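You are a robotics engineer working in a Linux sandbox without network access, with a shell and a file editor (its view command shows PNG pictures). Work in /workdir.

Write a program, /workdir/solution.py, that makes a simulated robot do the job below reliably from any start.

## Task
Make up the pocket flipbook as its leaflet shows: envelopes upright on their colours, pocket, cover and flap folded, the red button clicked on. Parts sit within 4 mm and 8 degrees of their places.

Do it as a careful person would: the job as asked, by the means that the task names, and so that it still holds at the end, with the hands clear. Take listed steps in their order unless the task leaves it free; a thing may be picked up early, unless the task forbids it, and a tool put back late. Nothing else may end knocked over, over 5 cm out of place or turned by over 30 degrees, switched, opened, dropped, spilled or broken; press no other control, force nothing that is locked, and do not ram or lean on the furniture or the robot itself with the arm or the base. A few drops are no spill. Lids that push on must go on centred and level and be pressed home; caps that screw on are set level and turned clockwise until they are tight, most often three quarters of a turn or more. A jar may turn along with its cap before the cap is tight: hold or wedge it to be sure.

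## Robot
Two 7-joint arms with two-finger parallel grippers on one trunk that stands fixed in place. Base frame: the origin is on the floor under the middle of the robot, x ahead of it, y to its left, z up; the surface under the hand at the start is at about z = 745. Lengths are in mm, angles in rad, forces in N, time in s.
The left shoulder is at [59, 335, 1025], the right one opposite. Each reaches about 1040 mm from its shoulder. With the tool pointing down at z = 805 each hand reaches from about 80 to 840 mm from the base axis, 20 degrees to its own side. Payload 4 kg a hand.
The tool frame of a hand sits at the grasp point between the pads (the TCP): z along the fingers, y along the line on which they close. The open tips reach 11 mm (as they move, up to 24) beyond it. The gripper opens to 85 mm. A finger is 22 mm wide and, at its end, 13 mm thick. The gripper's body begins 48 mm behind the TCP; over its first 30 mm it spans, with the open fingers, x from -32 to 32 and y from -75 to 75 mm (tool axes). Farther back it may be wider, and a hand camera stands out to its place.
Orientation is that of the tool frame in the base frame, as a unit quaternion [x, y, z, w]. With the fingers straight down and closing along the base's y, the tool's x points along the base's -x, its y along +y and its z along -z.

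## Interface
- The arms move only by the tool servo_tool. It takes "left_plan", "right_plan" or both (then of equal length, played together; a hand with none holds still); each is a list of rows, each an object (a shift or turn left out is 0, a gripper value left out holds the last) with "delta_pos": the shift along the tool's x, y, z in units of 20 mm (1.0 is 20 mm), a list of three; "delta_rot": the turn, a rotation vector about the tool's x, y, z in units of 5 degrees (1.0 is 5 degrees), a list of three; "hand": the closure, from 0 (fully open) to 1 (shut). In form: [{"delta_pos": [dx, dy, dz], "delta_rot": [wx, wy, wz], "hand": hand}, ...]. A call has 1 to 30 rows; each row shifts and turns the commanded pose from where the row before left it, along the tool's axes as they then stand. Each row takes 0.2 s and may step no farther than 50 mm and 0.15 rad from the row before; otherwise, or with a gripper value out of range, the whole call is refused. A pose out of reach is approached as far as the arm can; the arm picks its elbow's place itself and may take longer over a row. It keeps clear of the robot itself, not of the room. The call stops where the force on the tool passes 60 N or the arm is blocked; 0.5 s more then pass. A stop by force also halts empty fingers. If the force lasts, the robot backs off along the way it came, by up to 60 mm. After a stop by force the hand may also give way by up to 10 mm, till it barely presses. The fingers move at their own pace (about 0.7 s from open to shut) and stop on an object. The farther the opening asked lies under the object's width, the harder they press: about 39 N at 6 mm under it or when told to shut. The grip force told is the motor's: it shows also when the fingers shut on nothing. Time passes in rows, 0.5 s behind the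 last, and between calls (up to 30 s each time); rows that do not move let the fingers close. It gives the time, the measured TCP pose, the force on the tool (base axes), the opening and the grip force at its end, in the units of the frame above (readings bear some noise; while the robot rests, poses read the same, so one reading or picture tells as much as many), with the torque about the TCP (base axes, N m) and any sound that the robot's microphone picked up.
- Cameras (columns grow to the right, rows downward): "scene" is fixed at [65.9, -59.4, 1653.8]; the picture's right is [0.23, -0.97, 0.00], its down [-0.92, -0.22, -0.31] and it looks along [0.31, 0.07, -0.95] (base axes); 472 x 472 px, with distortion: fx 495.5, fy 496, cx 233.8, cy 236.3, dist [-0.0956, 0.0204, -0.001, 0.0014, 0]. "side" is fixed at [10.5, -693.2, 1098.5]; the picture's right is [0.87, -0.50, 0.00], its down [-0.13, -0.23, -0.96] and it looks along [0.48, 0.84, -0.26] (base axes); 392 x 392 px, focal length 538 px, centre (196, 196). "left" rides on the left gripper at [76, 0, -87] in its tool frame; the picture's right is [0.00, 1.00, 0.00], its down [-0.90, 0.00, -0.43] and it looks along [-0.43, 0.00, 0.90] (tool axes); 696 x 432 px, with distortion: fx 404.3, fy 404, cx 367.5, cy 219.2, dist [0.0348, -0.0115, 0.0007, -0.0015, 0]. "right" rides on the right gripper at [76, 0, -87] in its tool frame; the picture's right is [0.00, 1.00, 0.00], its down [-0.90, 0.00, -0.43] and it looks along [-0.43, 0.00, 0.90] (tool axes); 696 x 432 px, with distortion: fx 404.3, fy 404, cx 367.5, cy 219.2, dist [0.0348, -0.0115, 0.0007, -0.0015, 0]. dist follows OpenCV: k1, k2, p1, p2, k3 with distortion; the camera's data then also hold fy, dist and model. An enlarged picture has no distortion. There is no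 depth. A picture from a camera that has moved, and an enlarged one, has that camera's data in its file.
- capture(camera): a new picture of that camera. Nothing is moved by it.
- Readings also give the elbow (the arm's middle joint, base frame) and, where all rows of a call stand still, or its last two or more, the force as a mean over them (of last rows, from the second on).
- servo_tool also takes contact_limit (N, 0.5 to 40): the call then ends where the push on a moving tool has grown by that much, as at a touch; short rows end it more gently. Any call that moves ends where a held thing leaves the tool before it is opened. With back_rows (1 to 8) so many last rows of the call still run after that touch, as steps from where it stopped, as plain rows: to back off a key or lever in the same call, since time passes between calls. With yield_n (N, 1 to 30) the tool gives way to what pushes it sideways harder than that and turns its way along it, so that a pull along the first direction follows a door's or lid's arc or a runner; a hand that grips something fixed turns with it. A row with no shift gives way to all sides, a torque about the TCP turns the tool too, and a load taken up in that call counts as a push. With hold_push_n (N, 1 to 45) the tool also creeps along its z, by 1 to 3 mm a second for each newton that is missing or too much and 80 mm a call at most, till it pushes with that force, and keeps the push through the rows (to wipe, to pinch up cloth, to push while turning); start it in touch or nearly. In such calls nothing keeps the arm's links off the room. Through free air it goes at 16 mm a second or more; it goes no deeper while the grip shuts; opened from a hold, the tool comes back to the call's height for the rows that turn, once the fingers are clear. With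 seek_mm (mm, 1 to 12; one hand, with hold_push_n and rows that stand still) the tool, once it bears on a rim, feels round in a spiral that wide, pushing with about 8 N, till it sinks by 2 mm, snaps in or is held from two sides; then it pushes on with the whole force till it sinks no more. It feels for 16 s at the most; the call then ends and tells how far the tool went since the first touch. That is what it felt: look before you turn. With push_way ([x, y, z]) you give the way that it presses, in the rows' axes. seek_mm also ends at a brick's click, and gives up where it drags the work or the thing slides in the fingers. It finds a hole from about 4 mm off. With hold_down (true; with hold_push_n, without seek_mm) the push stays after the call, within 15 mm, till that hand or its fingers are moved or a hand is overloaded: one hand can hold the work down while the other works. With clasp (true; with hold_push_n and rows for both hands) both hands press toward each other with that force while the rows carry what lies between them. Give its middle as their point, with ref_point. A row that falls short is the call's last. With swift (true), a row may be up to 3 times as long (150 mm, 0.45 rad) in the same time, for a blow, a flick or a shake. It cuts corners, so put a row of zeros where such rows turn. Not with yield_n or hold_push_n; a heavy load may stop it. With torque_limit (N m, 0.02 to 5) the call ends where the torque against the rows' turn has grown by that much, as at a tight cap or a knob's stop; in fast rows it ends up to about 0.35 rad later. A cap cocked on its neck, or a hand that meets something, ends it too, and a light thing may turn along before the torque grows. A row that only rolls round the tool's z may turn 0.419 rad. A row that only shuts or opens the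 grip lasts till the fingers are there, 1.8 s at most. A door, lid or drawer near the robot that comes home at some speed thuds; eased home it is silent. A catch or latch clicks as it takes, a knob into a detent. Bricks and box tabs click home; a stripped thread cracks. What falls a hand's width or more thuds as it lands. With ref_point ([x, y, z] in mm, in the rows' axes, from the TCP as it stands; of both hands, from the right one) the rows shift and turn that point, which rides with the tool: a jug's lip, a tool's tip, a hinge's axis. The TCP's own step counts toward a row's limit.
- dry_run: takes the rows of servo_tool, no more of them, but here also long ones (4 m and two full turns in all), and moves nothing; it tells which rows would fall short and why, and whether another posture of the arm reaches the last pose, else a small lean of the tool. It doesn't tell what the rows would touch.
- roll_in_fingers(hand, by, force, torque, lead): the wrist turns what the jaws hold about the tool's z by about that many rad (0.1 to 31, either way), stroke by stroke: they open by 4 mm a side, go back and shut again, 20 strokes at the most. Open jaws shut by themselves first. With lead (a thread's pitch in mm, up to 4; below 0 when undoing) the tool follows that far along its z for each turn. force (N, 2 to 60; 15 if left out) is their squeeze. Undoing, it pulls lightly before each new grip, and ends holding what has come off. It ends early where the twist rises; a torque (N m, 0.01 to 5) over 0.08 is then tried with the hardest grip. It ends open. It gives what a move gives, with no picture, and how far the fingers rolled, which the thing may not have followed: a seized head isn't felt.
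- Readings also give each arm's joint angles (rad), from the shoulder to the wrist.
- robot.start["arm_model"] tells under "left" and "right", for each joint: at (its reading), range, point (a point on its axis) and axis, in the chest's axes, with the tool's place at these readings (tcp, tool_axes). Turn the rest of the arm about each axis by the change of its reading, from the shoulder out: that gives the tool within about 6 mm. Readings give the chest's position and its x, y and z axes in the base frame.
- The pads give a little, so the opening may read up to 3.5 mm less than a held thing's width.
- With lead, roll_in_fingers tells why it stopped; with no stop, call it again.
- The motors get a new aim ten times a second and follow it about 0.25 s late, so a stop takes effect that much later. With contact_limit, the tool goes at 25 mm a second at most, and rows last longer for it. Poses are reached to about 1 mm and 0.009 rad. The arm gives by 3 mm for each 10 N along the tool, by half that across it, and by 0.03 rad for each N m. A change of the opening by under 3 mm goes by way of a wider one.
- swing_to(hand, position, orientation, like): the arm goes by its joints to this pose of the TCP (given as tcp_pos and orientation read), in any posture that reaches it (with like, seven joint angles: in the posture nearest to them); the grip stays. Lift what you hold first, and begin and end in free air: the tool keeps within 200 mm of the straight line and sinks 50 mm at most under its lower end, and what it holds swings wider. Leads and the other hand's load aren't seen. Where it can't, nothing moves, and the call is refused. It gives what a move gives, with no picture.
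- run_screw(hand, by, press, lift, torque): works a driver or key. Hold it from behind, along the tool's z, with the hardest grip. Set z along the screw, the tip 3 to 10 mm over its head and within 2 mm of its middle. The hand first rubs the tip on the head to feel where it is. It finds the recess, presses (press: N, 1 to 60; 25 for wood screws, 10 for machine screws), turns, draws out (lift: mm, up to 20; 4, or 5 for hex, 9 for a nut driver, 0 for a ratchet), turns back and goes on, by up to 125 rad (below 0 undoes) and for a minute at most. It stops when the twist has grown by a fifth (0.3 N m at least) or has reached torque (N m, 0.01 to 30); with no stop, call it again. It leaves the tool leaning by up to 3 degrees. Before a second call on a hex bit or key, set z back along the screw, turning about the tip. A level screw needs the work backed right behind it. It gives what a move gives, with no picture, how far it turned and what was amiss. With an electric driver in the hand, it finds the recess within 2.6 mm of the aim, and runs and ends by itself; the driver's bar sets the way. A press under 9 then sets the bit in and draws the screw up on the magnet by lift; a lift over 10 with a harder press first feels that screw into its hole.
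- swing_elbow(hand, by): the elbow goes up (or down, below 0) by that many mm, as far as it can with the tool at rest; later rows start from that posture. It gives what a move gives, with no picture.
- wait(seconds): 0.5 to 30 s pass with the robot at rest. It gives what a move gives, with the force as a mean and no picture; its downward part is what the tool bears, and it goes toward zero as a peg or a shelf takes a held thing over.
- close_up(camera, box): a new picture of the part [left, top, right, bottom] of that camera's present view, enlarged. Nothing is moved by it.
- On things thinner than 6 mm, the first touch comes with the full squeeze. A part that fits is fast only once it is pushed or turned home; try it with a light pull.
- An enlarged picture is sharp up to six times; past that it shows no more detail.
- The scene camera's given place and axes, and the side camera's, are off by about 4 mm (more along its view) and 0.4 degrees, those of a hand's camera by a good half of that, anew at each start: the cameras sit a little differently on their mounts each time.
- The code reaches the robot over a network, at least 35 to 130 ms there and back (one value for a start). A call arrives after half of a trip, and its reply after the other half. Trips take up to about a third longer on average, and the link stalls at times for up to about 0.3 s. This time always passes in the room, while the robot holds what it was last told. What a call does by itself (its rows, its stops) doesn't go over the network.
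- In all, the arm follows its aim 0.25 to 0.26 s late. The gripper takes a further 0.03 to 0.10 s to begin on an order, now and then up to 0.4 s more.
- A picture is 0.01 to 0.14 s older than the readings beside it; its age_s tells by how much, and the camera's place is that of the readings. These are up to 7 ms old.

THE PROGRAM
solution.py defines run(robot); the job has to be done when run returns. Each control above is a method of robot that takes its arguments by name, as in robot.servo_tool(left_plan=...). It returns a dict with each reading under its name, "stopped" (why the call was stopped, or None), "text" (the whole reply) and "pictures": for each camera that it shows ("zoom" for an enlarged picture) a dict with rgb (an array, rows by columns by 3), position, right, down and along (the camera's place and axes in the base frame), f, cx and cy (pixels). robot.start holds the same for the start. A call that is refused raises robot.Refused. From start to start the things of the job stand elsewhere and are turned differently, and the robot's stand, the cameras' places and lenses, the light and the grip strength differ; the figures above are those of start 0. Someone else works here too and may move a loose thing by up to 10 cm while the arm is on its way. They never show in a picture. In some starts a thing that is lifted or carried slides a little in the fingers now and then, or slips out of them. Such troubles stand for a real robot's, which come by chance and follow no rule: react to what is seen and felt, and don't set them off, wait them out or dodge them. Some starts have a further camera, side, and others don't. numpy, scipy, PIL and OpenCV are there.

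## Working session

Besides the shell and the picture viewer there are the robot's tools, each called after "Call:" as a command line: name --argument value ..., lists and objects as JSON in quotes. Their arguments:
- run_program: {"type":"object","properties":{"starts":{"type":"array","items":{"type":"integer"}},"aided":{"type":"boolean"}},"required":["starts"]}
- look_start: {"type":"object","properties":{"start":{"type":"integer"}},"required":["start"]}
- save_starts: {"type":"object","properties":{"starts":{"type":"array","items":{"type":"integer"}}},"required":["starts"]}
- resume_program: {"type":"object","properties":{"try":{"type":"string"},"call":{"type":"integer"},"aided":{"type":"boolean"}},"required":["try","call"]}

Start 0 reads:
t: 0.0
left_tcp_pos: [512.0, 182.8, 988.9]
left_orientation: [0.0, 1.0, 0.0, 0.001]
left_ft_force: [-0.2, 0.5, 0.7]
left_moment: [-0.01, 0.04, 0.01]
left_gripper_width: 84.9
left_finger_force: 0.0
left_joint angles: [-0.127, 0.541, -0.717, 1.459, 0.361, 1.274, 2.519]
left_elbow: [270.3, 364.1, 1388.3]
right_tcp_pos: [414.1, -199.6, 1085.8]
right_orientation: [0.0, 1.0, 0.0, 0.0]
right_ft_force: [-0.3, 0.8, -1.0]
right_moment: [0.01, -0.03, 0.02]
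right_gripper_width: 85.2
right_finger_force: 0.1
right_joint angles: [-0.476, 0.328, -1.131, 1.531, 0.297, 1.47, 2.477]
right_elbow: [170.5, -396.7, 1425.6]
chest position: [-0.1, -0.0, 1025.0]
chest axes: [[1.0, 0.0, 0.0], [0.0, 1.0, 0.0], [0.0, 0.0, 1.0]]
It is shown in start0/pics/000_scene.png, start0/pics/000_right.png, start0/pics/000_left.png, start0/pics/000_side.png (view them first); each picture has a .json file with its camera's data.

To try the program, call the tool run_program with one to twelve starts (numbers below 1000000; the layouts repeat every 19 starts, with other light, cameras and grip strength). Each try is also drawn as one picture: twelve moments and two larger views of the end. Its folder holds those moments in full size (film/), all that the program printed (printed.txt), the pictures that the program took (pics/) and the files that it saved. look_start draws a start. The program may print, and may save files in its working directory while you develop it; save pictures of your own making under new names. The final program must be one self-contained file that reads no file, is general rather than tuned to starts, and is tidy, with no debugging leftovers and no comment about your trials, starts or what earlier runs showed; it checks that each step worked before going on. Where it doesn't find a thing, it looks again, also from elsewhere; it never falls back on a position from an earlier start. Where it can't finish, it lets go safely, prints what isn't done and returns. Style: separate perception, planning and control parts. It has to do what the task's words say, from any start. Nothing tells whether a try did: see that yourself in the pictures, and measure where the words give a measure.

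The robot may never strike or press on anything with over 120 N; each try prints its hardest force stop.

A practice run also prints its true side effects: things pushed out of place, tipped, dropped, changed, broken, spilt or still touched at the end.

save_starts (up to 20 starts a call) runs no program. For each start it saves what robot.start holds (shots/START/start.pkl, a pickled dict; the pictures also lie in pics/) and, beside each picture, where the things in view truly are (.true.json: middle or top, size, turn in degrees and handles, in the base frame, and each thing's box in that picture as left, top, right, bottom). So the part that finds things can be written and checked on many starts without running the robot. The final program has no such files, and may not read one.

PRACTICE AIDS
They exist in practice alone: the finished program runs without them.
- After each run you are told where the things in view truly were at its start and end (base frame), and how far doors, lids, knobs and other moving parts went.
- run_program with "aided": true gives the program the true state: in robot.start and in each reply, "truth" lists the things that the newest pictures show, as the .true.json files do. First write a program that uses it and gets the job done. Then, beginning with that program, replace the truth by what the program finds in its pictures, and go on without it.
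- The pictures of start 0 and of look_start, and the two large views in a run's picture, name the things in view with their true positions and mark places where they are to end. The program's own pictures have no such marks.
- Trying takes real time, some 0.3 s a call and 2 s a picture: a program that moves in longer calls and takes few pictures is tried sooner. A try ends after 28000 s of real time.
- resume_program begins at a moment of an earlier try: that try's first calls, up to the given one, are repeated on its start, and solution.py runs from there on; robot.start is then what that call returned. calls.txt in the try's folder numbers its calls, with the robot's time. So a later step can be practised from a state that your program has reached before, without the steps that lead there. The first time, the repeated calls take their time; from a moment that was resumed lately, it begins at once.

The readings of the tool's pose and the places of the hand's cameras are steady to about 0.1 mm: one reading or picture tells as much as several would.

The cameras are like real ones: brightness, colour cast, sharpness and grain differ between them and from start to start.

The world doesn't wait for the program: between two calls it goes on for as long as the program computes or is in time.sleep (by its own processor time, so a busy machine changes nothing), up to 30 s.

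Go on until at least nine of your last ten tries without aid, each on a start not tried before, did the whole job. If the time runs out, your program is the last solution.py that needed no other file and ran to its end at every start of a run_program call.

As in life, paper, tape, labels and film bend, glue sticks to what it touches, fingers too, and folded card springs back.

```bash
cd /workdir; ls -laR . | head -50; cat start0/pics/*.json; nproc; free -g; python3 --version
```

```text
.:
total 16
drwxr-xr-x  4 agent agent 4096 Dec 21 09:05 .
drwxr-xr-x 22 root  root  4096 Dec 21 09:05 ..
drwxr-xr-x  2 agent agent 4096 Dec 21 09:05 pics
drwxr-xr-x  3 agent agent 4096 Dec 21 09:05 start0

./pics:
total 8
drwxr-xr-x 2 agent agent 4096 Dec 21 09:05 .
drwxr-xr-x 4 agent agent 4096 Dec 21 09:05 ..

./start0:
total 12
drwxr-xr-x 3 agent agent 4096 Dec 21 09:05 .
drwxr-xr-x 4 agent agent 4096 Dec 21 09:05 ..
drwxr-xr-x 2 agent agent 4096 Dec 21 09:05 pics

./start0/pics:
total 1384
drwxr-xr-x 2 agent agent   4096 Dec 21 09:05 .
drwxr-xr-x 3 agent agent   4096 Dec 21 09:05 ..
-rw-r--r-- 1 agent agent    271 Jan  1  1970 000_left.json
-rw-r--r-- 1 agent agent 390914 Jan  1  1970 000_left.png
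-rw-r--r-- 1 agent agent    273 Jan  1  1970 000_right.json
-rw-r--r-- 1 agent agent 383862 Jan  1  1970 000_right.png
-rw-r--r-- 1 agent agent    271 Jan  1  1970 000_scene.json
-rw-r--r-- 1 agent agent 353917 Jan  1  1970 000_scene.png
-rw-r--r-- 1 agent agent    195 Jan  1  1970 000_side.json
-rw-r--r-- 1 agent agent 254569 Jan  1  1970 000_side.png
{"position": [436.9, 182.6, 1075.3], "right": [0.0003, 1.0, -0.0], "down": [0.9023, -0.0003, 0.4313], "along": [0.4313, -0.0001, -0.9023], "f": 404.3, "cx": 367.5, "cy": 219.2, "fy": 404.0, "dist": [0.0348, -0.0115, 0.0007, -0.0015, 0], "model": "radial", "age_s": 0.025}{"position": [338.1, -198.9, 1172.8], "right": [0.0009, 1.0, 0.0013], "down": [0.9021, -0.0014, 0.4316], "along": [0.4316, 0.0008, -0.9021], "f": 404.3, "cx": 367.5, "cy": 219.2, "fy": 404.0, "dist": [0.0348, -0.0115, 0.0007, -0.0015, 0], "model": "radial", "age_s": 0.041}{"position": [65.9, -59.4, 1653.8], "right": [0.2308, -0.973, 0.0], "down": [-0.9236, -0.2191, -0.3145], "along": [0.306, 0.0726, -0.9493], "f": 495.5, "cx": 233.8, "cy": 236.3, "fy": 496.0, "dist": [-0.0956, 0.0204, -0.001, 0.0014, 0], "model": "radial", "age_s": 0.046}{"position": [10.5, -693.2, 1098.5], "right": [0.8671, -0.4981, 0.0], "down": [-0.1307, -0.2275, -0.965], "along": [0.4807, 0.8367, -0.2624], "f": 538.5, "cx": 196.0, "cy": 196.0, "age_s": 0.044}2
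               total        used        free      shared  buff/cache   available
Mem:               3           0           3           0           0           3
Swap:              0           0           0
Python 3.13.15
```

View /workdir/start0/pics/000_scene.png

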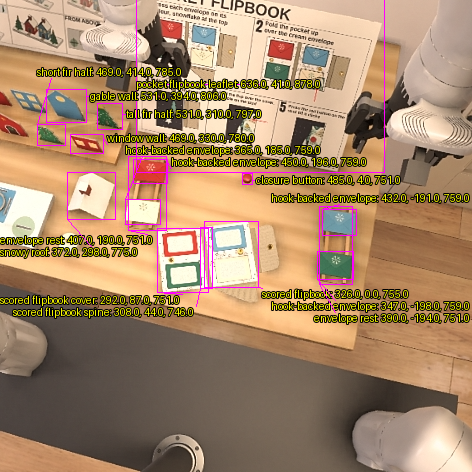

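View /workdir/start0/pics/000_right.png

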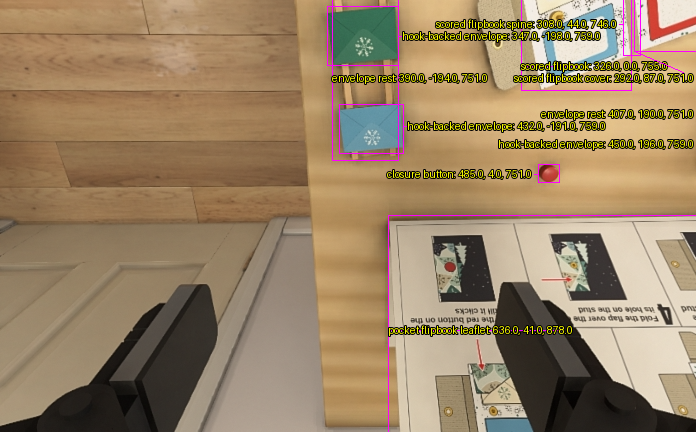

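View /workdir/start0/pics/000_left.png

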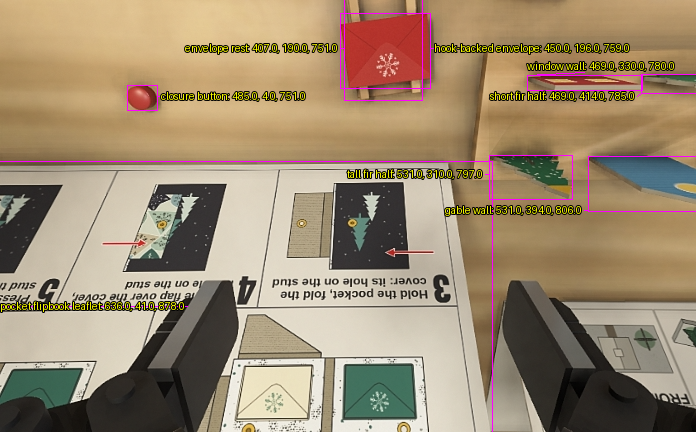

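View /workdir/start0/pics/000_side.png

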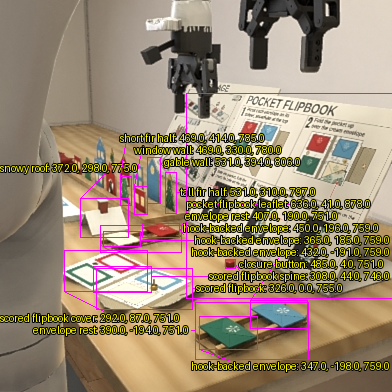

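Call:
save_starts --starts '[0,1,2,3,4,5,6,7,8,9,10,11,12,13,14,15,16,17,18]'

```text
shots/0: start.pkl, pics/000_scene.true.json, pics/000_right.true.json, pics/000_left.true.json, pics/000_side.true.json
shots/1: start.pkl, pics/000_scene.true.json, pics/000_right.true.json, pics/000_left.true.json, pics/000_side.true.json
shots/2: start.pkl, pics/000_scene.true.json, pics/000_right.true.json, pics/000_left.true.json, pics/000_side.true.json
shots/3: start.pkl, pics/000_scene.true.json, pics/000_right.true.json, pics/000_left.true.json, pics/000_side.true.json
shots/4: start.pkl, pics/000_scene.true.json, pics/000_right.true.json, pics/000_left.true.json, pics/000_side.true.json
shots/5: start.pkl, pics/000_scene.true.json, pics/000_right.true.json, pics/000_left.true.json, pics/000_side.true.json
shots/6: start.pkl, pics/000_scene.true.json, pics/000_right.true.json, pics/000_left.true.json, pics/000_side.true.json
shots/7: start.pkl, pics/000_scene.true.json, pics/000_right.true.json, pics/000_left.true.json, pics/000_side.true.json
shots/8: start.pkl, pics/000_scene.true.json, pics/000_right.true.json, pics/000_left.true.json, pics/000_side.true.json
shots/9: start.pkl, pics/000_scene.true.json, pics/000_right.true.json, pics/000_left.true.json, pics/000_side.true.json
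shots/10: start.pkl, pics/000_scene.true.json, pics/000_right.true.json, pics/000_left.true.json, pics/000_side.true.json
shots/11: start.pkl, pics/000_scene.true.json, pics/000_right.true.json, pics/000_left.true.json, pics/000_side.true.json
shots/12: start.pkl, pics/000_scene.true.json, pics/000_right.true.json, pics/000_left.true.json, pics/000_side.true.json
shots/13: start.pkl, pics/000_scene.true.json, pics/000_right.true.json, pics/000_left.true.json, pics/000_side.true.json
shots/14: start.pkl, pics/000_scene.true.json, pics/000_right.true.json, pics/000_left.true.json, pics/000_side.true.json
shots/15: start.pkl, pics/000_scene.true.json, pics/000_right.true.json, pics/000_left.true.json, pics/000_side.true.json
shots/16: start.pkl, pics/000_scene.true.json, pics/000_right.true.json, pics/000_left.true.json, pics/000_side.true.json
shots/17: start.pkl, pics/000_scene.true.json, pics/000_right.true.json, pics/000_left.true.json, pics/000_side.true.json
shots/18: start.pkl, pics/000_scene.true.json, pics/000_right.true.json, pics/000_left.true.json, pics/000_side.true.json
```

```bash
cd /workdir; ls shots/0 shots/0/pics; cat shots/0/pics/000_scene.true.json; python3 -c "
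import pickle
d=pickle.load(open('shots/0/start.pkl','rb'))
for k,v in d.items():
    if k=='pictures':
        for c,p in v.items(): print(c,{a:(b.shape if a=='rgb' else b) for a,b in p.items()})
    else: print(k,':',v)
"; pip list 2>/dev/null
```

```text
shots/0:
pics
start.pkl

shots/0/pics:
000_left.json
000_left.png
000_left.true.json
000_right.json
000_right.png
000_right.true.json
000_scene.json
000_scene.png
000_scene.true.json
000_side.json
000_side.png
000_side.true.json
{"time_s": 0.0, "things": [{"name": "scored flipbook", "centre": [326.0, 0.0, 755.0], "size": [86.0, 120.0, 19.0], "yaw": -69.0, "tilt": 0, "foot_top_z": [745.0, 764.0], "box": [204, 221, 258, 287]}, {"name": "hook-backed envelope", "centre": [450.0, 196.0, 759.0], "size": [62.0, 44.0, 3.0], "yaw": -83.0, "tilt": 0, "foot_top_z": [758.0, 761.0], "box": [133, 159, 167, 183]}, {"name": "hook-backed envelope", "centre": [347.0, -198.0, 759.0], "size": [62.0, 44.0, 3.0], "yaw": -85.0, "tilt": 0, "foot_top_z": [758.0, 761.0], "box": [317, 251, 353, 279]}, {"name": "hook-backed envelope", "centre": [432.0, -191.0, 759.0], "size": [62.0, 44.0, 3.0], "yaw": -85.0, "tilt": 0, "foot_top_z": [758.0, 761.0], "box": [322, 209, 356, 235]}, {"name": "hook-backed envelope", "centre": [365.0, 185.0, 759.0], "size": [62.0, 44.0, 3.0], "yaw": -83.0, "tilt": 0, "foot_top_z": [758.0, 761.0], "box": [125, 199, 160, 224]}, {"name": "closure button", "centre": [485.0, 4.0, 751.0], "size": [18.0, 18.0, 12.0], "yaw": -83.0, "tilt": 0, "foot_top_z": [745.0, 757.0], "box": [242, 173, 252, 184]}, {"name": "tall fir half", "centre": [531.0, 310.0, 797.0], "size": [54.0, 3.0, 92.0], "yaw": -90.0, "tilt": 0, "foot_top_z": [751.0, 843.0], "box": [97, 103, 122, 129]}, {"name": "pocket flipbook leaflet", "centre": [636.0, 41.0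, 878.0], "size": [420.0, 193.0, 265.0], "yaw": -89.0, "tilt": 0, "foot_top_z": [745.0, 1010.0], "box": [136, -8, 384, 172]}, {"name": "window wall", "centre": [469.0, 330.0, 780.0], "size": [55.0, 3.0, 58.0], "yaw": -90.0, "tilt": 0, "foot_top_z": [751.0, 809.0], "box": [70, 134, 103, 153]}, {"name": "envelope rest", "centre": [407.0, 190.0, 751.0], "size": [150.0, 52.0, 13.0], "yaw": 7.0, "tilt": 0, "foot_top_z": [745.0, 758.0], "box": [128, 156, 166, 230]}, {"name": "snowy roof", "centre": [372.0, 298.0, 775.0], "size": [76.0, 76.0, 61.0], "yaw": -90.0, "tilt": 0, "foot_top_z": [745.0, 806.0], "box": [67, 172, 115, 219]}, {"name": "gable wall", "centre": [531.0, 394.0, 806.0], "size": [62.0, 3.0, 110.0], "yaw": -90.0, "tilt": 0, "foot_top_z": [751.0, 861.0], "box": [46, 89, 86, 122]}, {"name": "short fir half", "centre": [469.0, 414.0, 785.0], "size": [54.0, 3.0, 68.0], "yaw": -90.0, "tilt": 0, "foot_top_z": [751.0, 820.0], "box": [37, 124, 65, 145]}, {"name": "envelope rest", "centre": [390.0, -194.0, 751.0], "size": [150.0, 52.0, 13.0], "yaw": 5.0, "tilt": 0, "foot_top_z": [745.0, 758.0], "box": [319, 206, 352, 284]}, {"name": "scored flipbook cover", "centre": [292.0, 87.0, 751.0], "handles": [[261.0, 110.0, 755.0]], "moves": "turns", "axis": [0.93, 0.36, 0.0], "pivot": [307.0, 48.0, 746.0], "now": 6.9, "shut_open": [90.0, 0.0], "box": [157, 228, 208, 292]}, {"name": "scored flipbook spine", "centre": [308.0, 44.0, 746.0], "moves": "turns", "axis": [0.93, 0.36, 0.0], "pivot": [310.0, 40.0, 746.0], "now": -0.0, "shut_open": [90.0, 0.0], "box": [200, 227, 212, 288]}]}stopped : None
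text : t: 0.0
left_tcp_pos: [512.0, 182.8, 988.9]
left_orientation: [0.0, 1.0, 0.0, 0.001]
left_ft_force: [-0.2, 0.5, 0.7]
left_moment: [-0.01, 0.04, 0.01]
left_gripper_width: 84.9
left_finger_force: 0.0
left_joint angles: [-0.127, 0.541, -0.717, 1.459, 0.361, 1.274, 2.519]
left_elbow: [270.3, 364.1, 1388.3]
right_tcp_pos: [414.1, -199.6, 1085.8]
right_orientation: [0.0, 1.0, 0.0, 0.0]
right_ft_force: [-0.3, 0.8, -1.0]
right_moment: [0.01, -0.03, 0.02]
right_gripper_width: 85.2
right_finger_force: 0.1
right_joint angles: [-0.476, 0.328, -1.131, 1.531, 0.297, 1.47, 2.477]
right_elbow: [170.5, -396.7, 1425.6]
chest position: [-0.1, -0.0, 1025.0]
chest axes: [[1.0, 0.0, 0.0], [0.0, 1.0, 0.0], [0.0, 0.0, 1.0]]
t : 0.0
left_tcp_pos : [512.0, 182.8, 988.9]
left_orientation : [0.0, 1.0, 0.0, 0.001]
left_ft_force : [-0.2, 0.5, 0.7]
left_moment : [-0.01, 0.04, 0.01]
left_gripper_width : 84.9
left_finger_force : 0.0
left_joint angles : [-0.127, 0.541, -0.717, 1.459, 0.361, 1.274, 2.519]
left_elbow : [270.3, 364.1, 1388.3]
right_tcp_pos : [414.1, -199.6, 1085.8]
right_orientation : [0.0, 1.0, 0.0, 0.0]
right_ft_force : [-0.3, 0.8, -1.0]
right_moment : [0.01, -0.03, 0.02]
right_gripper_width : 85.2
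right_finger_force : 0.1
right_joint angles : [-0.476, 0.328, -1.131, 1.531, 0.297, 1.47, 2.477]
right_elbow : [170.5, -396.7, 1425.6]
chest position : [-0.1, -0.0, 1025.0]
chest axes : [[1.0, 0.0, 0.0], [0.0, 1.0, 0.0], [0.0, 0.0, 1.0]]
scene {'position': array([  65.9,  -59.4, 1653.8]), 'right': array([ 0.2308, -0.973 ,  0.    ]), 'down': array([-0.9236, -0.2191, -0.3145]), 'along': array([ 0.306 ,  0.0726, -0.9493]), 'f': 495.5, 'cx': 233.8, 'cy': 236.3, 'fy': 496.0, 'dist': array([-0.0956,  0.0204, -0.001 ,  0.0014,  0.    ]), 'model': 'radial', 'age_s': 0.046, 'rgb': (472, 472, 3)}
right {'position': array([ 338.1, -198.9, 1172.8]), 'right': array([9.0e-04, 1.0e+00, 1.3e-03]), 'down': array([ 0.9021, -0.0014,  0.4316]), 'along': array([ 4.316e-01,  8.000e-04, -9.021e-01]), 'f': 404.3, 'cx': 367.5, 'cy': 219.2, 'fy': 404.0, 'dist': array([ 0.0348, -0.0115,  0.0007, -0.0015,  0.    ]), 'model': 'radial', 'age_s': 0.041, 'rgb': (432, 696, 3)}
left {'position': array([ 436.9,  182.6, 1075.3]), 'right': array([ 3.e-04,  1.e+00, -0.e+00]), 'down': array([ 9.023e-01, -3.000e-04,  4.313e-01]), 'along': array([ 4.313e-01, -1.000e-04, -9.023e-01]), 'f': 404.3, 'cx': 367.5, 'cy': 219.2, 'fy': 404.0, 'dist': array([ 0.0348, -0.0115,  0.0007, -0.0015,  0.    ]), 'model': 'radial', 'age_s': 0.025, 'rgb': (432, 696, 3)}
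side {'position': array([  10.5, -693.2, 1098.5]), 'right': array([ 0.8671, -0.4981,  0.    ]), 'down': array([-0.1307, -0.2275, -0.965 ]), 'along': array([ 0.4807,  0.8367, -0.2624]), 'f': 538.5, 'cx': 196.0, 'cy': 196.0, 'age_s': 0.044, 'rgb': (392, 392, 3)}
arm_model : {'left': {'at': [-0.12793, 0.54088, -0.71663, 1.45927, 0.36128, 1.27496, 2.51851], 'range': [[-3.05433, 3.05433], [-2.19911, 2.19911], [-3.05433, 3.05433], [0.03491, 2.53073], [-3.05433, 3.05433], [-2.04204, 2.04204], [-3.05433, 3.05433]], 'point': [[60.0, 330.0, -128.4], [59.3, 335.3, 0.0], [165.9, 355.5, 180.4], [270.4, 364.1, 362.9], [429.5, 242.5, 304.5], [511.7, 183.3, 273.7], [511.8, 183.0, 106.3]], 'axis': [[0.0, 0.0, -1.0], [-0.1276, 0.9918, 0.0], [0.5106, 0.0657, 0.8573], [0.4622, 0.8197, -0.3382], [0.7773, -0.5581, -0.2904], [0.5832, 0.8123, 0.0], [0.001, -0.0007, -1.0]], 'slides': [False, False, False, False, False, False, False], 'tcp': [511.9, 182.9, -35.8], 'tool_axes': [[-1.0, -0.0004, -0.001], [-0.0004, 1.0, -0.0007], [0.001, -0.0007, -1.0]]}, 'right': {'at': [-0.4756, 0.3283, -1.13045, 1.53135, 0.2974, 1.46974, 2.47732], 'range': [[-3.05433, 3.05433], [-2.19911, 2.19911], [-3.05433, 3.05433], [0.03491, 2.53073], [-3.05433, 3.05433], [-2.04204, 2.04204], [-3.05433, 3.05433]], 'point': [[60.0, -330.0, -128.4], [57.5, -334.8, 0.0], [114.9, -371.5, 199.1], [171.6, -397.6, 400.2], [331.3, -264.9, 381.2], [414.2, -199.8, 370.6], [414.2, -199.6, 203.1]], 'axis': [[0.0, 0.0, 1.0], [0.4579, 0.889, 0.0], [-0.2866, 0.1476, -0.9466], [-0.5661, 0.771, 0.2917], [-0.7836, -0.6132, 0.0999], [-0.6163, 0.7876, 0.0001], [-0.0007, -0.0007, 1.0]], 'slides': [False, False, False, False, False, False, False], 'tcp': [414.4, -199.5, 61.1], 'tool_axes': [[-1.0, 0.0003, -0.0007], [0.0003, 1.0, 0.0007], [0.0007,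 0.0007, -1.0]]}}
```

```bash
cd /workdir; mkdir -p view; cat > mont.py <<'E'
import sys
from PIL import Image, ImageDraw
def mont(files, out, cols, scale=1.0, labels=None, crop=None):
    ims=[Image.open(f).convert('RGB') if isinstance(f,str) else Image.fromarray(f) for f in files]
    if crop: ims=[i.crop(crop) for i in ims]
    ims=[i.resize((int(i.width*scale),int(i.height*scale)),Image.LANCZOS) for i in ims]
    w=max(i.width for i in ims);h=max(i.height for i in ims)
    rows=(len(ims)+cols-1)//cols
    M=Image.new('RGB',(w*cols,h*rows))
    for k,i in enumerate(ims):
        M.paste(i,((k%cols)*w,(k//cols)*h))
        ImageDraw.Draw(M).text(((k%cols)*w+3,(k//cols)*h+3),labels[k] if labels else (files[k].split('/')[-1] if isinstance(files[k],str) else str(k)),fill=(255,255,0),stroke_width=1,stroke_fill=(0,0,0))
    M.save(out)
if __name__=='__main__':
    mont(sys.argv[4:],sys.argv[1],int(sys.argv[2]),float(sys.argv[3]))
E
python3 -c "
from mont import mont
mont([f'shots/{i}/pics/000_scene.png' for i in range(0,9)],'view/a.png',3,1.0,[str(i) for i in range(0,9)])
mont([f'shots/{i}/pics/000_scene.png' for i in range(9,19)],'view/b.png',4,1.0,[str(i) for i in range(9,19)])
"
python3 - <<'E'
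import json,pickle,glob
for i in range(19):
    d=pickle.load(open(f'/workdir/shots/{i}/start.pkl','rb'))
    print('---',i,list(d['pictures']),d['left_tcp_pos'],d['right_tcp_pos'],d['chest position'], d['pictures']['scene']['position'])
    seen=set()
    for f in glob.glob(f'/workdir/shots/{i}/pics/*.true.json'):
        for t in json.load(open(f))['things']:
            k=(t['name'],tuple(t['centre']))
            if k in seen: continue
            seen.add(k)
            if any(s in t['name'] for s in ['flipbook','envelope','button']):
                print('  ',t['name'],t['centre'],t.get('size'),t.get('yaw'),t.get('now'),t.get('pivot'))
E
```

```text
--- 0 ['scene', 'right', 'left', 'side'] [512.0, 182.8, 988.9] [414.1, -199.6, 1085.8] [-0.1, -0.0, 1025.0] [  65.9  -59.4 1653.8]
   scored flipbook [326.0, 0.0, 755.0] [86.0, 120.0, 19.0] -69.0 None None
   hook-backed envelope [450.0, 196.0, 759.0] [62.0, 44.0, 3.0] -83.0 None None
   hook-backed envelope [347.0, -198.0, 759.0] [62.0, 44.0, 3.0] -85.0 None None
   hook-backed envelope [432.0, -191.0, 759.0] [62.0, 44.0, 3.0] -85.0 None None
   hook-backed envelope [365.0, 185.0, 759.0] [62.0, 44.0, 3.0] -83.0 None None
   closure button [485.0, 4.0, 751.0] [18.0, 18.0, 12.0] -83.0 None None
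   pocket flipbook leaflet [636.0, 41.0, 878.0] [420.0, 193.0, 265.0] -89.0 None None
   envelope rest [407.0, 190.0, 751.0] [150.0, 52.0, 13.0] 7.0 None None
   envelope rest [390.0, -194.0, 751.0] [150.0, 52.0, 13.0] 5.0 None None
   scored flipbook cover [292.0, 87.0, 751.0] None None 6.9 [307.0, 48.0, 746.0]
   scored flipbook spine [308.0, 44.0, 746.0] None None -0.0 [310.0, 40.0, 746.0]
--- 1 ['scene', 'right', 'left', 'side'] [521.8, 153.3, 996.1] [474.6, -265.3, 1020.7] [-0.0, 0.0, 1024.7] [ 144.9  -77.5 1704.8]
   scored flipbook [380.0, -39.0, 755.0] [86.0, 120.0, 19.0] -78.0 None None
   hook-backed envelope [354.0, 173.0, 759.0] [62.0, 44.0, 3.0] -82.0 None None
   hook-backed envelope [367.0, -174.0, 759.0] [62.0, 44.0, 3.0] -81.0 None None
   hook-backed envelope [452.0, -160.0, 759.0] [62.0, 44.0, 3.0] -81.0 None None
   hook-backed envelope [269.0, 162.0, 759.0] [62.0, 44.0, 3.0] -82.0 None None
   closure button [488.0, -29.0, 751.0] [18.0, 18.0, 12.0] -103.0 None None
   pocket flipbook leaflet [643.0, 15.0, 878.0] [420.0, 193.0, 265.0] -89.0 None None
   envelope rest [409.0, -167.0, 751.0] [150.0, 52.0, 13.0] 9.0 None None
   scored flipbook cover [362.0, 52.0, 751.0] None None 6.9 [370.0, 12.0, 746.0]
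   scored flipbook closure flap [395.0, -108.0, 752.0] None None 22.0 [391.0, -92.0, 746.0]
   envelope rest [312.0, 168.0, 751.0] [150.0, 52.0, 13.0] 8.0 None None
   scored flipbook spine [371.0, 8.0, 746.0] None None -0.0 [372.0, 3.0, 746.0]
--- 2 ['scene', 'right', 'left', 'side'] [506.3, 198.1, 1043.5] [495.0, -224.4, 1016.1] [0.0, -0.0, 1024.7] [-122.9 -213.9 1963.5]
   scored flipbook [360.0, -34.0, 755.0] [86.0, 120.0, 19.0] -102.0 None None
   hook-backed envelope [371.0, 179.0, 759.0] [62.0, 44.0, 3.0] -90.0 None None
   hook-backed envelope [322.0, -186.0, 759.0] [62.0, 44.0, 3.0] -90.0 None None
   hook-backed envelope [408.0, -186.0, 759.0] [62.0, 44.0, 3.0] -90.0 None None
   hook-backed envelope [285.0, 180.0, 759.0] [62.0, 44.0, 3.0] -90.0 None None
   closure button [268.0, -116.0, 751.0] [18.0, 18.0, 12.0] 43.0 None None
   pocket flipbook leaflet [570.0, -16.0, 878.0] [420.0, 193.0, 265.0] -95.0 None None
   envelope rest [365.0, -186.0, 751.0] [150.0, 52.0, 13.0] 0.0 None None
   scored flipbook closure flap [345.0, -102.0, 752.0] None None 22.0 [349.0, -86.0, 746.0]
   scored flipbook wing [350.0, -81.0, 746.0] None None -0.0 [351.0, -76.0, 746.0]
   envelope rest [328.0, 179.0, 751.0] [150.0, 52.0, 13.0] 0.0 None None
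--- 3 ['scene', 'right', 'left', 'side'] [448.4, 102.4, 1033.9] [475.3, -263.9, 1071.1] [-0.1, 0.1, 1024.6] [ 103.5   67.8 1630.6]
   scored flipbook [452.0, -33.0, 755.0] [86.0, 120.0, 19.0] -86.0 None None
   hook-backed envelope [480.0, 137.0, 759.0] [62.0, 44.0, 3.0] -80.0 None None
   hook-backed envelope [407.0, -232.0, 759.0] [62.0, 44.0, 3.0] -90.0 None None
   hook-backed envelope [493.0, -233.0, 759.0] [62.0, 44.0, 3.0] -90.0 None None
   hook-backed envelope [395.0, 122.0, 759.0] [62.0, 44.0, 3.0] -80.0 None None
   closure button [461.0, -135.0, 751.0] [18.0, 18.0, 12.0] -157.0 None None
   envelope rest [438.0, 130.0, 751.0] [150.0, 52.0, 13.0] 10.0 None None
   scored flipbook cover [446.0, 60.0, 751.0] None None 6.9 [449.0, 19.0, 746.0]
   scored flipbook spine [449.0, 14.0, 746.0] None None -0.0 [449.0, 10.0, 746.0]
   envelope rest [450.0, -233.0, 751.0] [150.0, 52.0, 13.0] 0.0 None None
   scored flipbook gusset [390.0, -38.0, 746.0] None None -0.0 [393.0, -38.0, 746.0]
   scored flipbook pocket [375.0, -50.0, 751.0] None None 20.0 [388.0, -38.0, 746.0]
   scored flipbook wing [456.0, -82.0, 746.0] None None -0.0 [456.0, -76.0, 746.0]
--- 4 ['scene', 'right', 'left', 'side'] [512.6, 180.6, 978.8] [430.4, -161.7, 1069.9] [-0.0, 0.1, 1024.8] [ 328.6   84.8 1686.5]
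   scored flipbook [521.0, -45.0, 755.0] [86.0, 120.0, 19.0] -111.0 None None
   hook-backed envelope [748.0, 44.0, 759.0] [62.0, 44.0, 3.0] -132.0 None None
   hook-backed envelope [397.0, -133.0, 759.0] [62.0, 44.0, 3.0] -134.0 None None
   hook-backed envelope [459.0, -193.0, 759.0] [62.0, 44.0, 3.0] -134.0 None None
   hook-backed envelope [684.0, 101.0, 759.0] [62.0, 44.0, 3.0] -132.0 None None
   closure button [407.0, -9.0, 751.0] [18.0, 18.0, 12.0] 132.0 None None
   scored flipbook cover [554.0, 42.0, 751.0] None None 6.9 [539.0, 4.0, 746.0]
   scored flipbook spine [538.0, -1.0, 746.0] None None -0.0 [536.0, -5.0, 746.0]
   scored flipbook gusset [463.0, -23.0, 746.0] None None -0.0 [465.0, -24.0, 746.0]
   scored flipbook pocket [443.0, -28.0, 751.0] None None 20.0 [460.0, -22.0, 746.0]
   envelope rest [428.0, -163.0, 751.0] [150.0, 52.0, 13.0] -44.0 None None
   envelope rest [716.0, 72.0, 751.0] [150.0, 52.0, 13.0] -42.0 None None
   scored flipbook closure flap [496.0, -111.0, 752.0] None None 22.0 [502.0, -96.0, 746.0]
   scored flipbook wing [504.0, -91.0, 746.0] None None -0.0 [506.0, -85.0, 746.0]
--- 5 ['scene', 'right', 'left', 'side'] [434.2, 150.5, 1055.1] [471.8, -270.2, 1063.5] [0.1, -0.0, 1024.8] [  21.4  -75.  1659.7]
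   scored flipbook [381.0, -38.0, 755.0] [86.0, 120.0, 19.0] -96.0 None None
   hook-backed envelope [412.0, 212.0, 759.0] [62.0, 44.0, 3.0] -87.0 None None
   hook-backed envelope [297.0, -158.0, 759.0] [62.0, 44.0, 3.0] -106.0 None None
   hook-backed envelope [379.0, -182.0, 759.0] [62.0, 44.0, 3.0] -106.0 None None
   hook-backed envelope [326.0, 207.0, 759.0] [62.0, 44.0, 3.0] -87.0 None None
   closure button [276.0, 118.0, 751.0] [18.0, 18.0, 12.0] 149.0 None None
   pocket flipbook leaflet [608.0, 22.0, 878.0] [420.0, 193.0, 265.0] -77.0 None None
   envelope rest [369.0, 210.0, 751.0] [150.0, 52.0, 13.0] 3.0 None None
   scored flipbook cover [391.0, 55.0, 751.0] None None 6.9 [387.0, 14.0, 746.0]
   scored flipbook spine [386.0, 9.0, 746.0] None None -0.0 [386.0, 5.0, 746.0]
   envelope rest [338.0, -170.0, 751.0] [150.0, 52.0, 13.0] -16.0 None None
   scored flipbook closure flap [374.0, -108.0, 752.0] None None 22.0 [375.0, -92.0, 746.0]
--- 6 ['scene', 'right', 'left', 'side'] [431.3, 330.9, 1060.4] [373.2, -47.2, 1032.2] [0.0, -0.1, 1024.8] [ 160.1  192.2 1688.7]
   scored flipbook [456.0, 78.0, 755.0] [86.0, 120.0, 19.0] -67.0 None None
   hook-backed envelope [435.0, 290.0, 759.0] [62.0, 44.0, 3.0] -93.0 None None
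   hook-backed envelope [393.0, -70.0, 759.0] [62.0, 44.0, 3.0] -85.0 None None
   hook-backed envelope [478.0, -63.0, 759.0] [62.0, 44.0, 3.0] -85.0 None None
   hook-backed envelope [349.0, 294.0, 759.0] [62.0, 44.0, 3.0] -93.0 None None
   closure button [369.0, -136.0, 751.0] [18.0, 18.0, 12.0] 19.0 None None
   envelope rest [435.0, -66.0, 751.0] [150.0, 52.0, 13.0] 5.0 None None
   scored flipbook pocket [388.0, 37.0, 751.0] None None 20.0 [397.0, 53.0, 746.0]
   scored flipbook gusset [399.0, 54.0, 746.0] None None -0.0 [401.0, 54.0, 746.0]
   scored flipbook closure flap [483.0, 13.0, 752.0] None None 22.0 [477.0, 28.0, 746.0]
   scored flipbook wing [475.0, 33.0, 746.0] None None -0.0 [473.0, 38.0, 746.0]
   envelope rest [392.0, 292.0, 751.0] [150.0, 52.0, 13.0] -3.0 None None
--- 7 ['scene', 'right', 'left', 'side'] [440.1, 319.3, 1063.9] [443.4, -122.2, 1051.7] [0.1, -0.1, 1024.7] [  20.2   93.4 1696.5]
   scored flipbook [372.0, 70.0, 755.0] [86.0, 120.0, 19.0] -110.0 None None
   hook-backed envelope [348.0, 257.0, 759.0] [62.0, 44.0, 3.0] -77.0 None None
   hook-backed envelope [298.0, -104.0, 759.0] [62.0, 44.0, 3.0] -111.0 None None
   hook-backed envelope [378.0, -136.0, 759.0] [62.0, 44.0, 3.0] -111.0 None None
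   hook-backed envelope [265.0, 237.0, 759.0] [62.0, 44.0, 3.0] -77.0 None None
   closure button [504.0, -165.0, 751.0] [18.0, 18.0, 12.0] -15.0 None None
   envelope rest [338.0, -120.0, 751.0] [150.0, 52.0, 13.0] -21.0 None None
   scored flipbook closure flap [348.0, 4.0, 752.0] None None 22.0 [353.0, 20.0, 746.0]
   envelope rest [307.0, 247.0, 751.0] [150.0, 52.0, 13.0] 13.0 None None
   scored flipbook wing [355.0, 25.0, 746.0] None None -0.0 [357.0, 30.0, 746.0]
   pocket flipbook leaflet [661.0, 51.0, 878.0] [420.0, 193.0, 265.0] -89.0 None None
--- 8 ['scene', 'right', 'left', 'side'] [441.8, 126.6, 1079.7] [517.6, -354.4, 1019.4] [0.1, 0.1, 1024.8] [  43.3  -24.9 1691.3]
   scored flipbook [342.0, -61.0, 755.0] [86.0, 120.0, 19.0] -105.0 None None
   hook-backed envelope [364.0, 118.0, 759.0] [62.0, 44.0, 3.0] -103.0 None None
   hook-backed envelope [304.0, -246.0, 759.0] [62.0, 44.0, 3.0] -89.0 None None
   hook-backed envelope [390.0, -245.0, 759.0] [62.0, 44.0, 3.0] -89.0 None None
   hook-backed envelope [280.0, 137.0, 759.0] [62.0, 44.0, 3.0] -103.0 None None
   closure button [303.0, -178.0, 751.0] [18.0, 18.0, 12.0] -86.0 None None
   envelope rest [347.0, -246.0, 751.0] [150.0, 52.0, 13.0] 1.0 None None
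   scored flipbook cover [366.0, 29.0, 751.0] None None 6.9 [356.0, -10.0, 746.0]
   envelope rest [322.0, 128.0, 751.0] [150.0, 52.0, 13.0] -13.0 None None
   pocket flipbook leaflet [636.0, -38.0, 878.0] [420.0, 193.0, 265.0] -86.0 None None
   scored flipbook spine [354.0, -15.0, 746.0] None None -0.0 [353.0, -19.0, 746.0]
--- 9 ['scene', 'right', 'left', 'side'] [434.7, 412.6, 1052.7] [375.2, -27.7, 1028.1] [0.1, 0.0, 1024.8] [ 166.7  133.7 1725.7]
   scored flipbook [387.0, 105.0, 755.0] [86.0, 120.0, 19.0] -99.0 None None
   hook-backed envelope [418.0, 290.0, 759.0] [62.0, 44.0, 3.0] -99.0 None None
   hook-backed envelope [325.0, -104.0, 759.0] [62.0, 44.0, 3.0] -74.0 None None
   hook-backed envelope [408.0, -80.0, 759.0] [62.0, 44.0, 3.0] -74.0 None None
   hook-backed envelope [333.0, 304.0, 759.0] [62.0, 44.0, 3.0] -99.0 None None
   closure button [489.0, 64.0, 751.0] [18.0, 18.0, 12.0] -100.0 None None
   scored flipbook closure flap [376.0, 35.0, 752.0] None None 22.0 [379.0, 52.0, 746.0]
   envelope rest [366.0, -92.0, 751.0] [150.0, 52.0, 13.0] 16.0 None None
   scored flipbook wing [379.0, 57.0, 746.0] None None -0.0 [380.0, 62.0, 746.0]
   scored flipbook pocket [307.0, 105.0, 751.0] None None 20.0 [323.0, 115.0, 746.0]
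--- 10 ['scene', 'right', 'left', 'side'] [481.7, 333.7, 1032.7] [516.8, -167.7, 990.7] [0.0, -0.2, 1024.6] [ 222.5  -32.9 1655.3]
   scored flipbook [428.0, 43.0, 755.0] [86.0, 120.0, 19.0] -67.0 None None
   hook-backed envelope [527.0, 235.0, 759.0] [62.0, 44.0, 3.0] -103.0 None None
   hook-backed envelope [409.0, -122.0, 759.0] [62.0, 44.0, 3.0] -86.0 None None
   hook-backed envelope [495.0, -117.0, 759.0] [62.0, 44.0, 3.0] -86.0 None None
   hook-backed envelope [443.0, 255.0, 759.0] [62.0, 44.0, 3.0] -103.0 None None
   closure button [338.0, -78.0, 751.0] [18.0, 18.0, 12.0] -162.0 None None
   envelope rest [452.0, -120.0, 751.0] [150.0, 52.0, 13.0] 4.0 None None
   scored flipbook closure flap [455.0, -22.0, 752.0] None None 22.0 [449.0, -6.0, 746.0]
   envelope rest [485.0, 245.0, 751.0] [150.0, 52.0, 13.0] -13.0 None None
   scored flipbook wing [447.0, -1.0, 746.0] None None -0.0 [445.0, 4.0, 746.0]
--- 11 ['scene', 'right', 'left', 'side'] [447.8, 104.3, 1064.0] [507.4, -315.7, 992.0] [-0.1, -0.0, 1024.8] [ 111.1  146.9 1675.4]
   scored flipbook [373.0, -65.0, 755.0] [86.0, 120.0, 19.0] -92.0 None None
   hook-backed envelope [446.0, 160.0, 759.0] [62.0, 44.0, 3.0] -91.0 None None
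   hook-backed envelope [263.0, -203.0, 759.0] [62.0, 44.0, 3.0] -93.0 None None
   hook-backed envelope [349.0, -208.0, 759.0] [62.0, 44.0, 3.0] -93.0 None None
   hook-backed envelope [360.0, 162.0, 759.0] [62.0, 44.0, 3.0] -91.0 None None
   closure button [480.0, 88.0, 751.0] [18.0, 18.0, 12.0] -111.0 None None
   envelope rest [403.0, 161.0, 751.0] [150.0, 52.0, 13.0] -1.0 None None
   pocket flipbook leaflet [658.0, 9.0, 878.0] [420.0, 193.0, 265.0] -76.0 None None
   scored flipbook closure flap [370.0, -135.0, 752.0] None None 22.0 [371.0, -119.0, 746.0]
   scored flipbook cover [375.0, 29.0, 751.0] None None 6.9 [374.0, -13.0, 746.0]
   envelope rest [306.0, -206.0, 751.0] [150.0, 52.0, 13.0] -3.0 None None
   scored flipbook wing [371.0, -113.0, 746.0] None None -0.0 [371.0, -108.0, 746.0]
   scored flipbook spine [374.0, -17.0, 746.0] None None -0.0 [374.0, -22.0, 746.0]
--- 12 ['scene', 'right', 'left', 'side'] [507.4, 194.5, 986.0] [461.6, -286.9, 1083.2] [0.3, 0.1, 1024.8] [ 377.4 -148.  1715.6]
   scored flipbook [481.0, -29.0, 755.0] [86.0, 120.0, 19.0] -109.0 None None
   hook-backed envelope [483.0, 156.0, 759.0] [62.0, 44.0, 3.0] -87.0 None None
   hook-backed envelope [431.0, -257.0, 759.0] [62.0, 44.0, 3.0] -75.0 None None
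   hook-backed envelope [514.0, -235.0, 759.0] [62.0, 44.0, 3.0] -75.0 None None
   hook-backed envelope [397.0, 151.0, 759.0] [62.0, 44.0, 3.0] -87.0 None None
   closure button [338.0, 53.0, 751.0] [18.0, 18.0, 12.0] -123.0 None None
   envelope rest [440.0, 153.0, 751.0] [150.0, 52.0, 13.0] 3.0 None None
   scored flipbook cover [511.0, 60.0, 751.0] None None 6.9 [498.0, 21.0, 746.0]
   scored flipbook spine [496.0, 16.0, 746.0] None None -0.0 [495.0, 12.0, 746.0]
   scored flipbook gusset [422.0, -9.0, 746.0] None None -0.0 [424.0, -9.0, 746.0]
--- 13 ['scene', 'right', 'left', 'side'] [452.6, 81.3, 1034.8] [523.3, -345.5, 992.7] [0.1, -0.1, 1024.9] [  -0.   -21.9 2008. ]
   scored flipbook [381.0, -88.0, 755.0] [86.0, 120.0, 19.0] -74.0 None None
   hook-backed envelope [397.0, 87.0, 759.0] [62.0, 44.0, 3.0] -91.0 None None
   hook-backed envelope [323.0, -283.0, 759.0] [62.0, 44.0, 3.0] -106.0 None None
   hook-backed envelope [405.0, -306.0, 759.0] [62.0, 44.0, 3.0] -106.0 None None
   hook-backed envelope [311.0, 88.0, 759.0] [62.0, 44.0, 3.0] -91.0 None None
   closure button [279.0, -41.0, 751.0] [18.0, 18.0, 12.0] -109.0 None None
   envelope rest [364.0, -294.0, 751.0] [150.0, 52.0, 13.0] -16.0 None None
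   envelope rest [354.0, 87.0, 751.0] [150.0, 52.0, 13.0] -1.0 None None
   pocket flipbook leaflet [626.0, -107.0, 878.0] [420.0, 193.0, 265.0] -87.0 None None
   scored flipbook cover [355.0, 1.0, 751.0] None None 6.9 [367.0, -38.0, 746.0]
   scored flipbook spine [368.0, -42.0, 746.0] None None -0.0 [369.0, -47.0, 746.0]
   scored flipbook closure flap [401.0, -156.0, 752.0] None None 22.0 [396.0, -140.0, 746.0]
--- 14 ['scene', 'right', 'left', 'side'] [442.5, 124.9, 1082.3] [490.9, -233.8, 1071.0] [-0.1, -0.0, 1024.9] [ 263.8  120.2 1717.1]
   scored flipbook [382.0, -55.0, 755.0] [86.0, 120.0, 19.0] -86.0 None None
   hook-backed envelope [420.0, 162.0, 759.0] [62.0, 44.0, 3.0] -96.0 None None
   hook-backed envelope [269.0, -161.0, 759.0] [62.0, 44.0, 3.0] -114.0 None None
   hook-backed envelope [347.0, -196.0, 759.0] [62.0, 44.0, 3.0] -114.0 None None
   hook-backed envelope [335.0, 170.0, 759.0] [62.0, 44.0, 3.0] -96.0 None None
   closure button [237.0, 56.0, 751.0] [18.0, 18.0, 12.0] -135.0 None None
   envelope rest [377.0, 166.0, 751.0] [150.0, 52.0, 13.0] -6.0 None None
   scored flipbook cover [376.0, 38.0, 751.0] None None 6.9 [379.0, -3.0, 746.0]
   scored flipbook closure flap [387.0, -125.0, 752.0] None None 22.0 [386.0, -109.0, 746.0]
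   pocket flipbook leaflet [661.0, -1.0, 878.0] [420.0, 193.0, 265.0] -102.0 None None
   scored flipbook wing [386.0, -103.0, 746.0] None None -0.0 [385.0, -98.0, 746.0]
   scored flipbook spine [379.0, -7.0, 746.0] None None -0.0 [379.0, -12.0, 746.0]
   envelope rest [308.0, -179.0, 751.0] [150.0, 52.0, 13.0] -24.0 None None
--- 15 ['scene', 'right', 'left', 'side'] [448.4, 101.6, 1066.3] [474.0, -266.2, 1079.0] [0.0, 0.0, 1024.9] [  48.3   62.5 1668.4]
   scored flipbook [430.0, -76.0, 755.0] [86.0, 120.0, 19.0] -97.0 None None
   hook-backed envelope [520.0, 108.0, 759.0] [62.0, 44.0, 3.0] -87.0 None None
   hook-backed envelope [309.0, -249.0, 759.0] [62.0, 44.0, 3.0] -97.0 None None
   hook-backed envelope [394.0, -259.0, 759.0] [62.0, 44.0, 3.0] -97.0 None None
   hook-backed envelope [434.0, 103.0, 759.0] [62.0, 44.0, 3.0] -87.0 None None
   closure button [529.0, -309.0, 751.0] [18.0, 18.0, 12.0] 77.0 None None
   envelope rest [477.0, 105.0, 751.0] [150.0, 52.0, 13.0] 3.0 None None
   scored flipbook cover [442.0, 16.0, 751.0] None None 6.9 [437.0, -24.0, 746.0]
   scored flipbook spine [436.0, -29.0, 746.0] None None -0.0 [435.0, -33.0, 746.0]
   envelope rest [352.0, -254.0, 751.0] [150.0, 52.0, 13.0] -7.0 None None
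   scored flipbook closure flap [421.0, -146.0, 752.0] None None 22.0 [423.0, -130.0, 746.0]
--- 16 ['scene', 'right', 'left', 'side'] [525.0, 141.1, 1010.7] [495.7, -222.8, 1041.3] [0.0, 0.2, 1024.9] [  94.5 -269.3 1630.5]
   scored flipbook [429.0, -41.0, 755.0] [86.0, 120.0, 19.0] -100.0 None None
   hook-backed envelope [398.0, 151.0, 759.0] [62.0, 44.0, 3.0] -88.0 None None
   hook-backed envelope [331.0, -211.0, 759.0] [62.0, 44.0, 3.0] -110.0 None None
   hook-backed envelope [412.0, -240.0, 759.0] [62.0, 44.0, 3.0] -110.0 None None
   hook-backed envelope [312.0, 148.0, 759.0] [62.0, 44.0, 3.0] -88.0 None None
   closure button [368.0, -125.0, 751.0] [18.0, 18.0, 12.0] 73.0 None None
   scored flipbook cover [444.0, 51.0, 751.0] None None 6.9 [437.0, 10.0, 746.0]
   pocket flipbook leaflet [629.0, -63.0, 878.0] [420.0, 193.0, 265.0] -86.0 None None
   scored flipbook spine [437.0, 6.0, 746.0] None None -0.0 [436.0, 1.0, 746.0]
   envelope rest [355.0, 150.0, 751.0] [150.0, 52.0, 13.0] 2.0 None None
   envelope rest [372.0, -226.0, 751.0] [150.0, 52.0, 13.0] -20.0 None None
   scored flipbook closure flap [417.0, -110.0, 752.0] None None 22.0 [420.0, -94.0, 746.0]
--- 17 ['scene', 'right', 'left', 'side'] [525.2, 139.1, 977.7] [492.7, -230.0, 1020.9] [0.0, 0.1, 1024.6] [ -10.5 -268.2 1953.7]
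   scored flipbook [437.0, -16.0, 755.0] [86.0, 120.0, 19.0] -104.0 None None
   hook-backed envelope [440.0, 177.0, 759.0] [62.0, 44.0, 3.0] -70.0 None None
   hook-backed envelope [452.0, -202.0, 759.0] [62.0, 44.0, 3.0] -75.0 None None
   hook-backed envelope [535.0, -180.0, 759.0] [62.0, 44.0, 3.0] -75.0 None None
   hook-backed envelope [360.0, 147.0, 759.0] [62.0, 44.0, 3.0] -70.0 None None
   closure button [317.0, -11.0, 751.0] [18.0, 18.0, 12.0] 150.0 None None
   scored flipbook cover [459.0, 75.0, 751.0] None None 6.9 [449.0, 35.0, 746.0]
   envelope rest [400.0, 162.0, 751.0] [150.0, 52.0, 13.0] 20.0 None None
   pocket flipbook leaflet [710.0, 7.0, 878.0] [420.0, 193.0, 265.0] -88.0 None None
   scored flipbook spine [448.0, 31.0, 746.0] None None -0.0 [447.0, 26.0, 746.0]
   envelope rest [493.0, -191.0, 751.0] [150.0, 52.0, 13.0] 15.0 None None
   scored flipbook gusset [376.0, -1.0, 746.0] None None -0.0 [379.0, -1.0, 746.0]
   scored flipbook closure flap [420.0, -84.0, 752.0] None None 22.0 [424.0, -68.0, 746.0]
--- 18 ['scene', 'right', 'left', 'side'] [494.3, 225.8, 1018.4] [553.0, -295.7, 978.7] [0.1, -0.1, 1024.8] [  29.3 -160.9 1659.9]
   scored flipbook [354.0, -19.0, 755.0] [86.0, 120.0, 19.0] -94.0 None None
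   hook-backed envelope [424.0, 174.0, 759.0] [62.0, 44.0, 3.0] -109.0 None None
   hook-backed envelope [359.0, -179.0, 759.0] [62.0, 44.0, 3.0] -101.0 None None
   hook-backed envelope [444.0, -196.0, 759.0] [62.0, 44.0, 3.0] -101.0 None None
   hook-backed envelope [342.0, 201.0, 759.0] [62.0, 44.0, 3.0] -109.0 None None
   closure button [248.0, -142.0, 751.0] [18.0, 18.0, 12.0] -127.0 None None
   envelope rest [383.0, 188.0, 751.0] [150.0, 52.0, 13.0] -19.0 None None
   envelope rest [402.0, -188.0, 751.0] [150.0, 52.0, 13.0] -11.0 None None
   pocket flipbook leaflet [639.0, -14.0, 878.0] [420.0, 193.0, 265.0] -90.0 None None
   scored flipbook cover [359.0, 74.0, 751.0] None None 6.9 [357.0, 33.0, 746.0]
```

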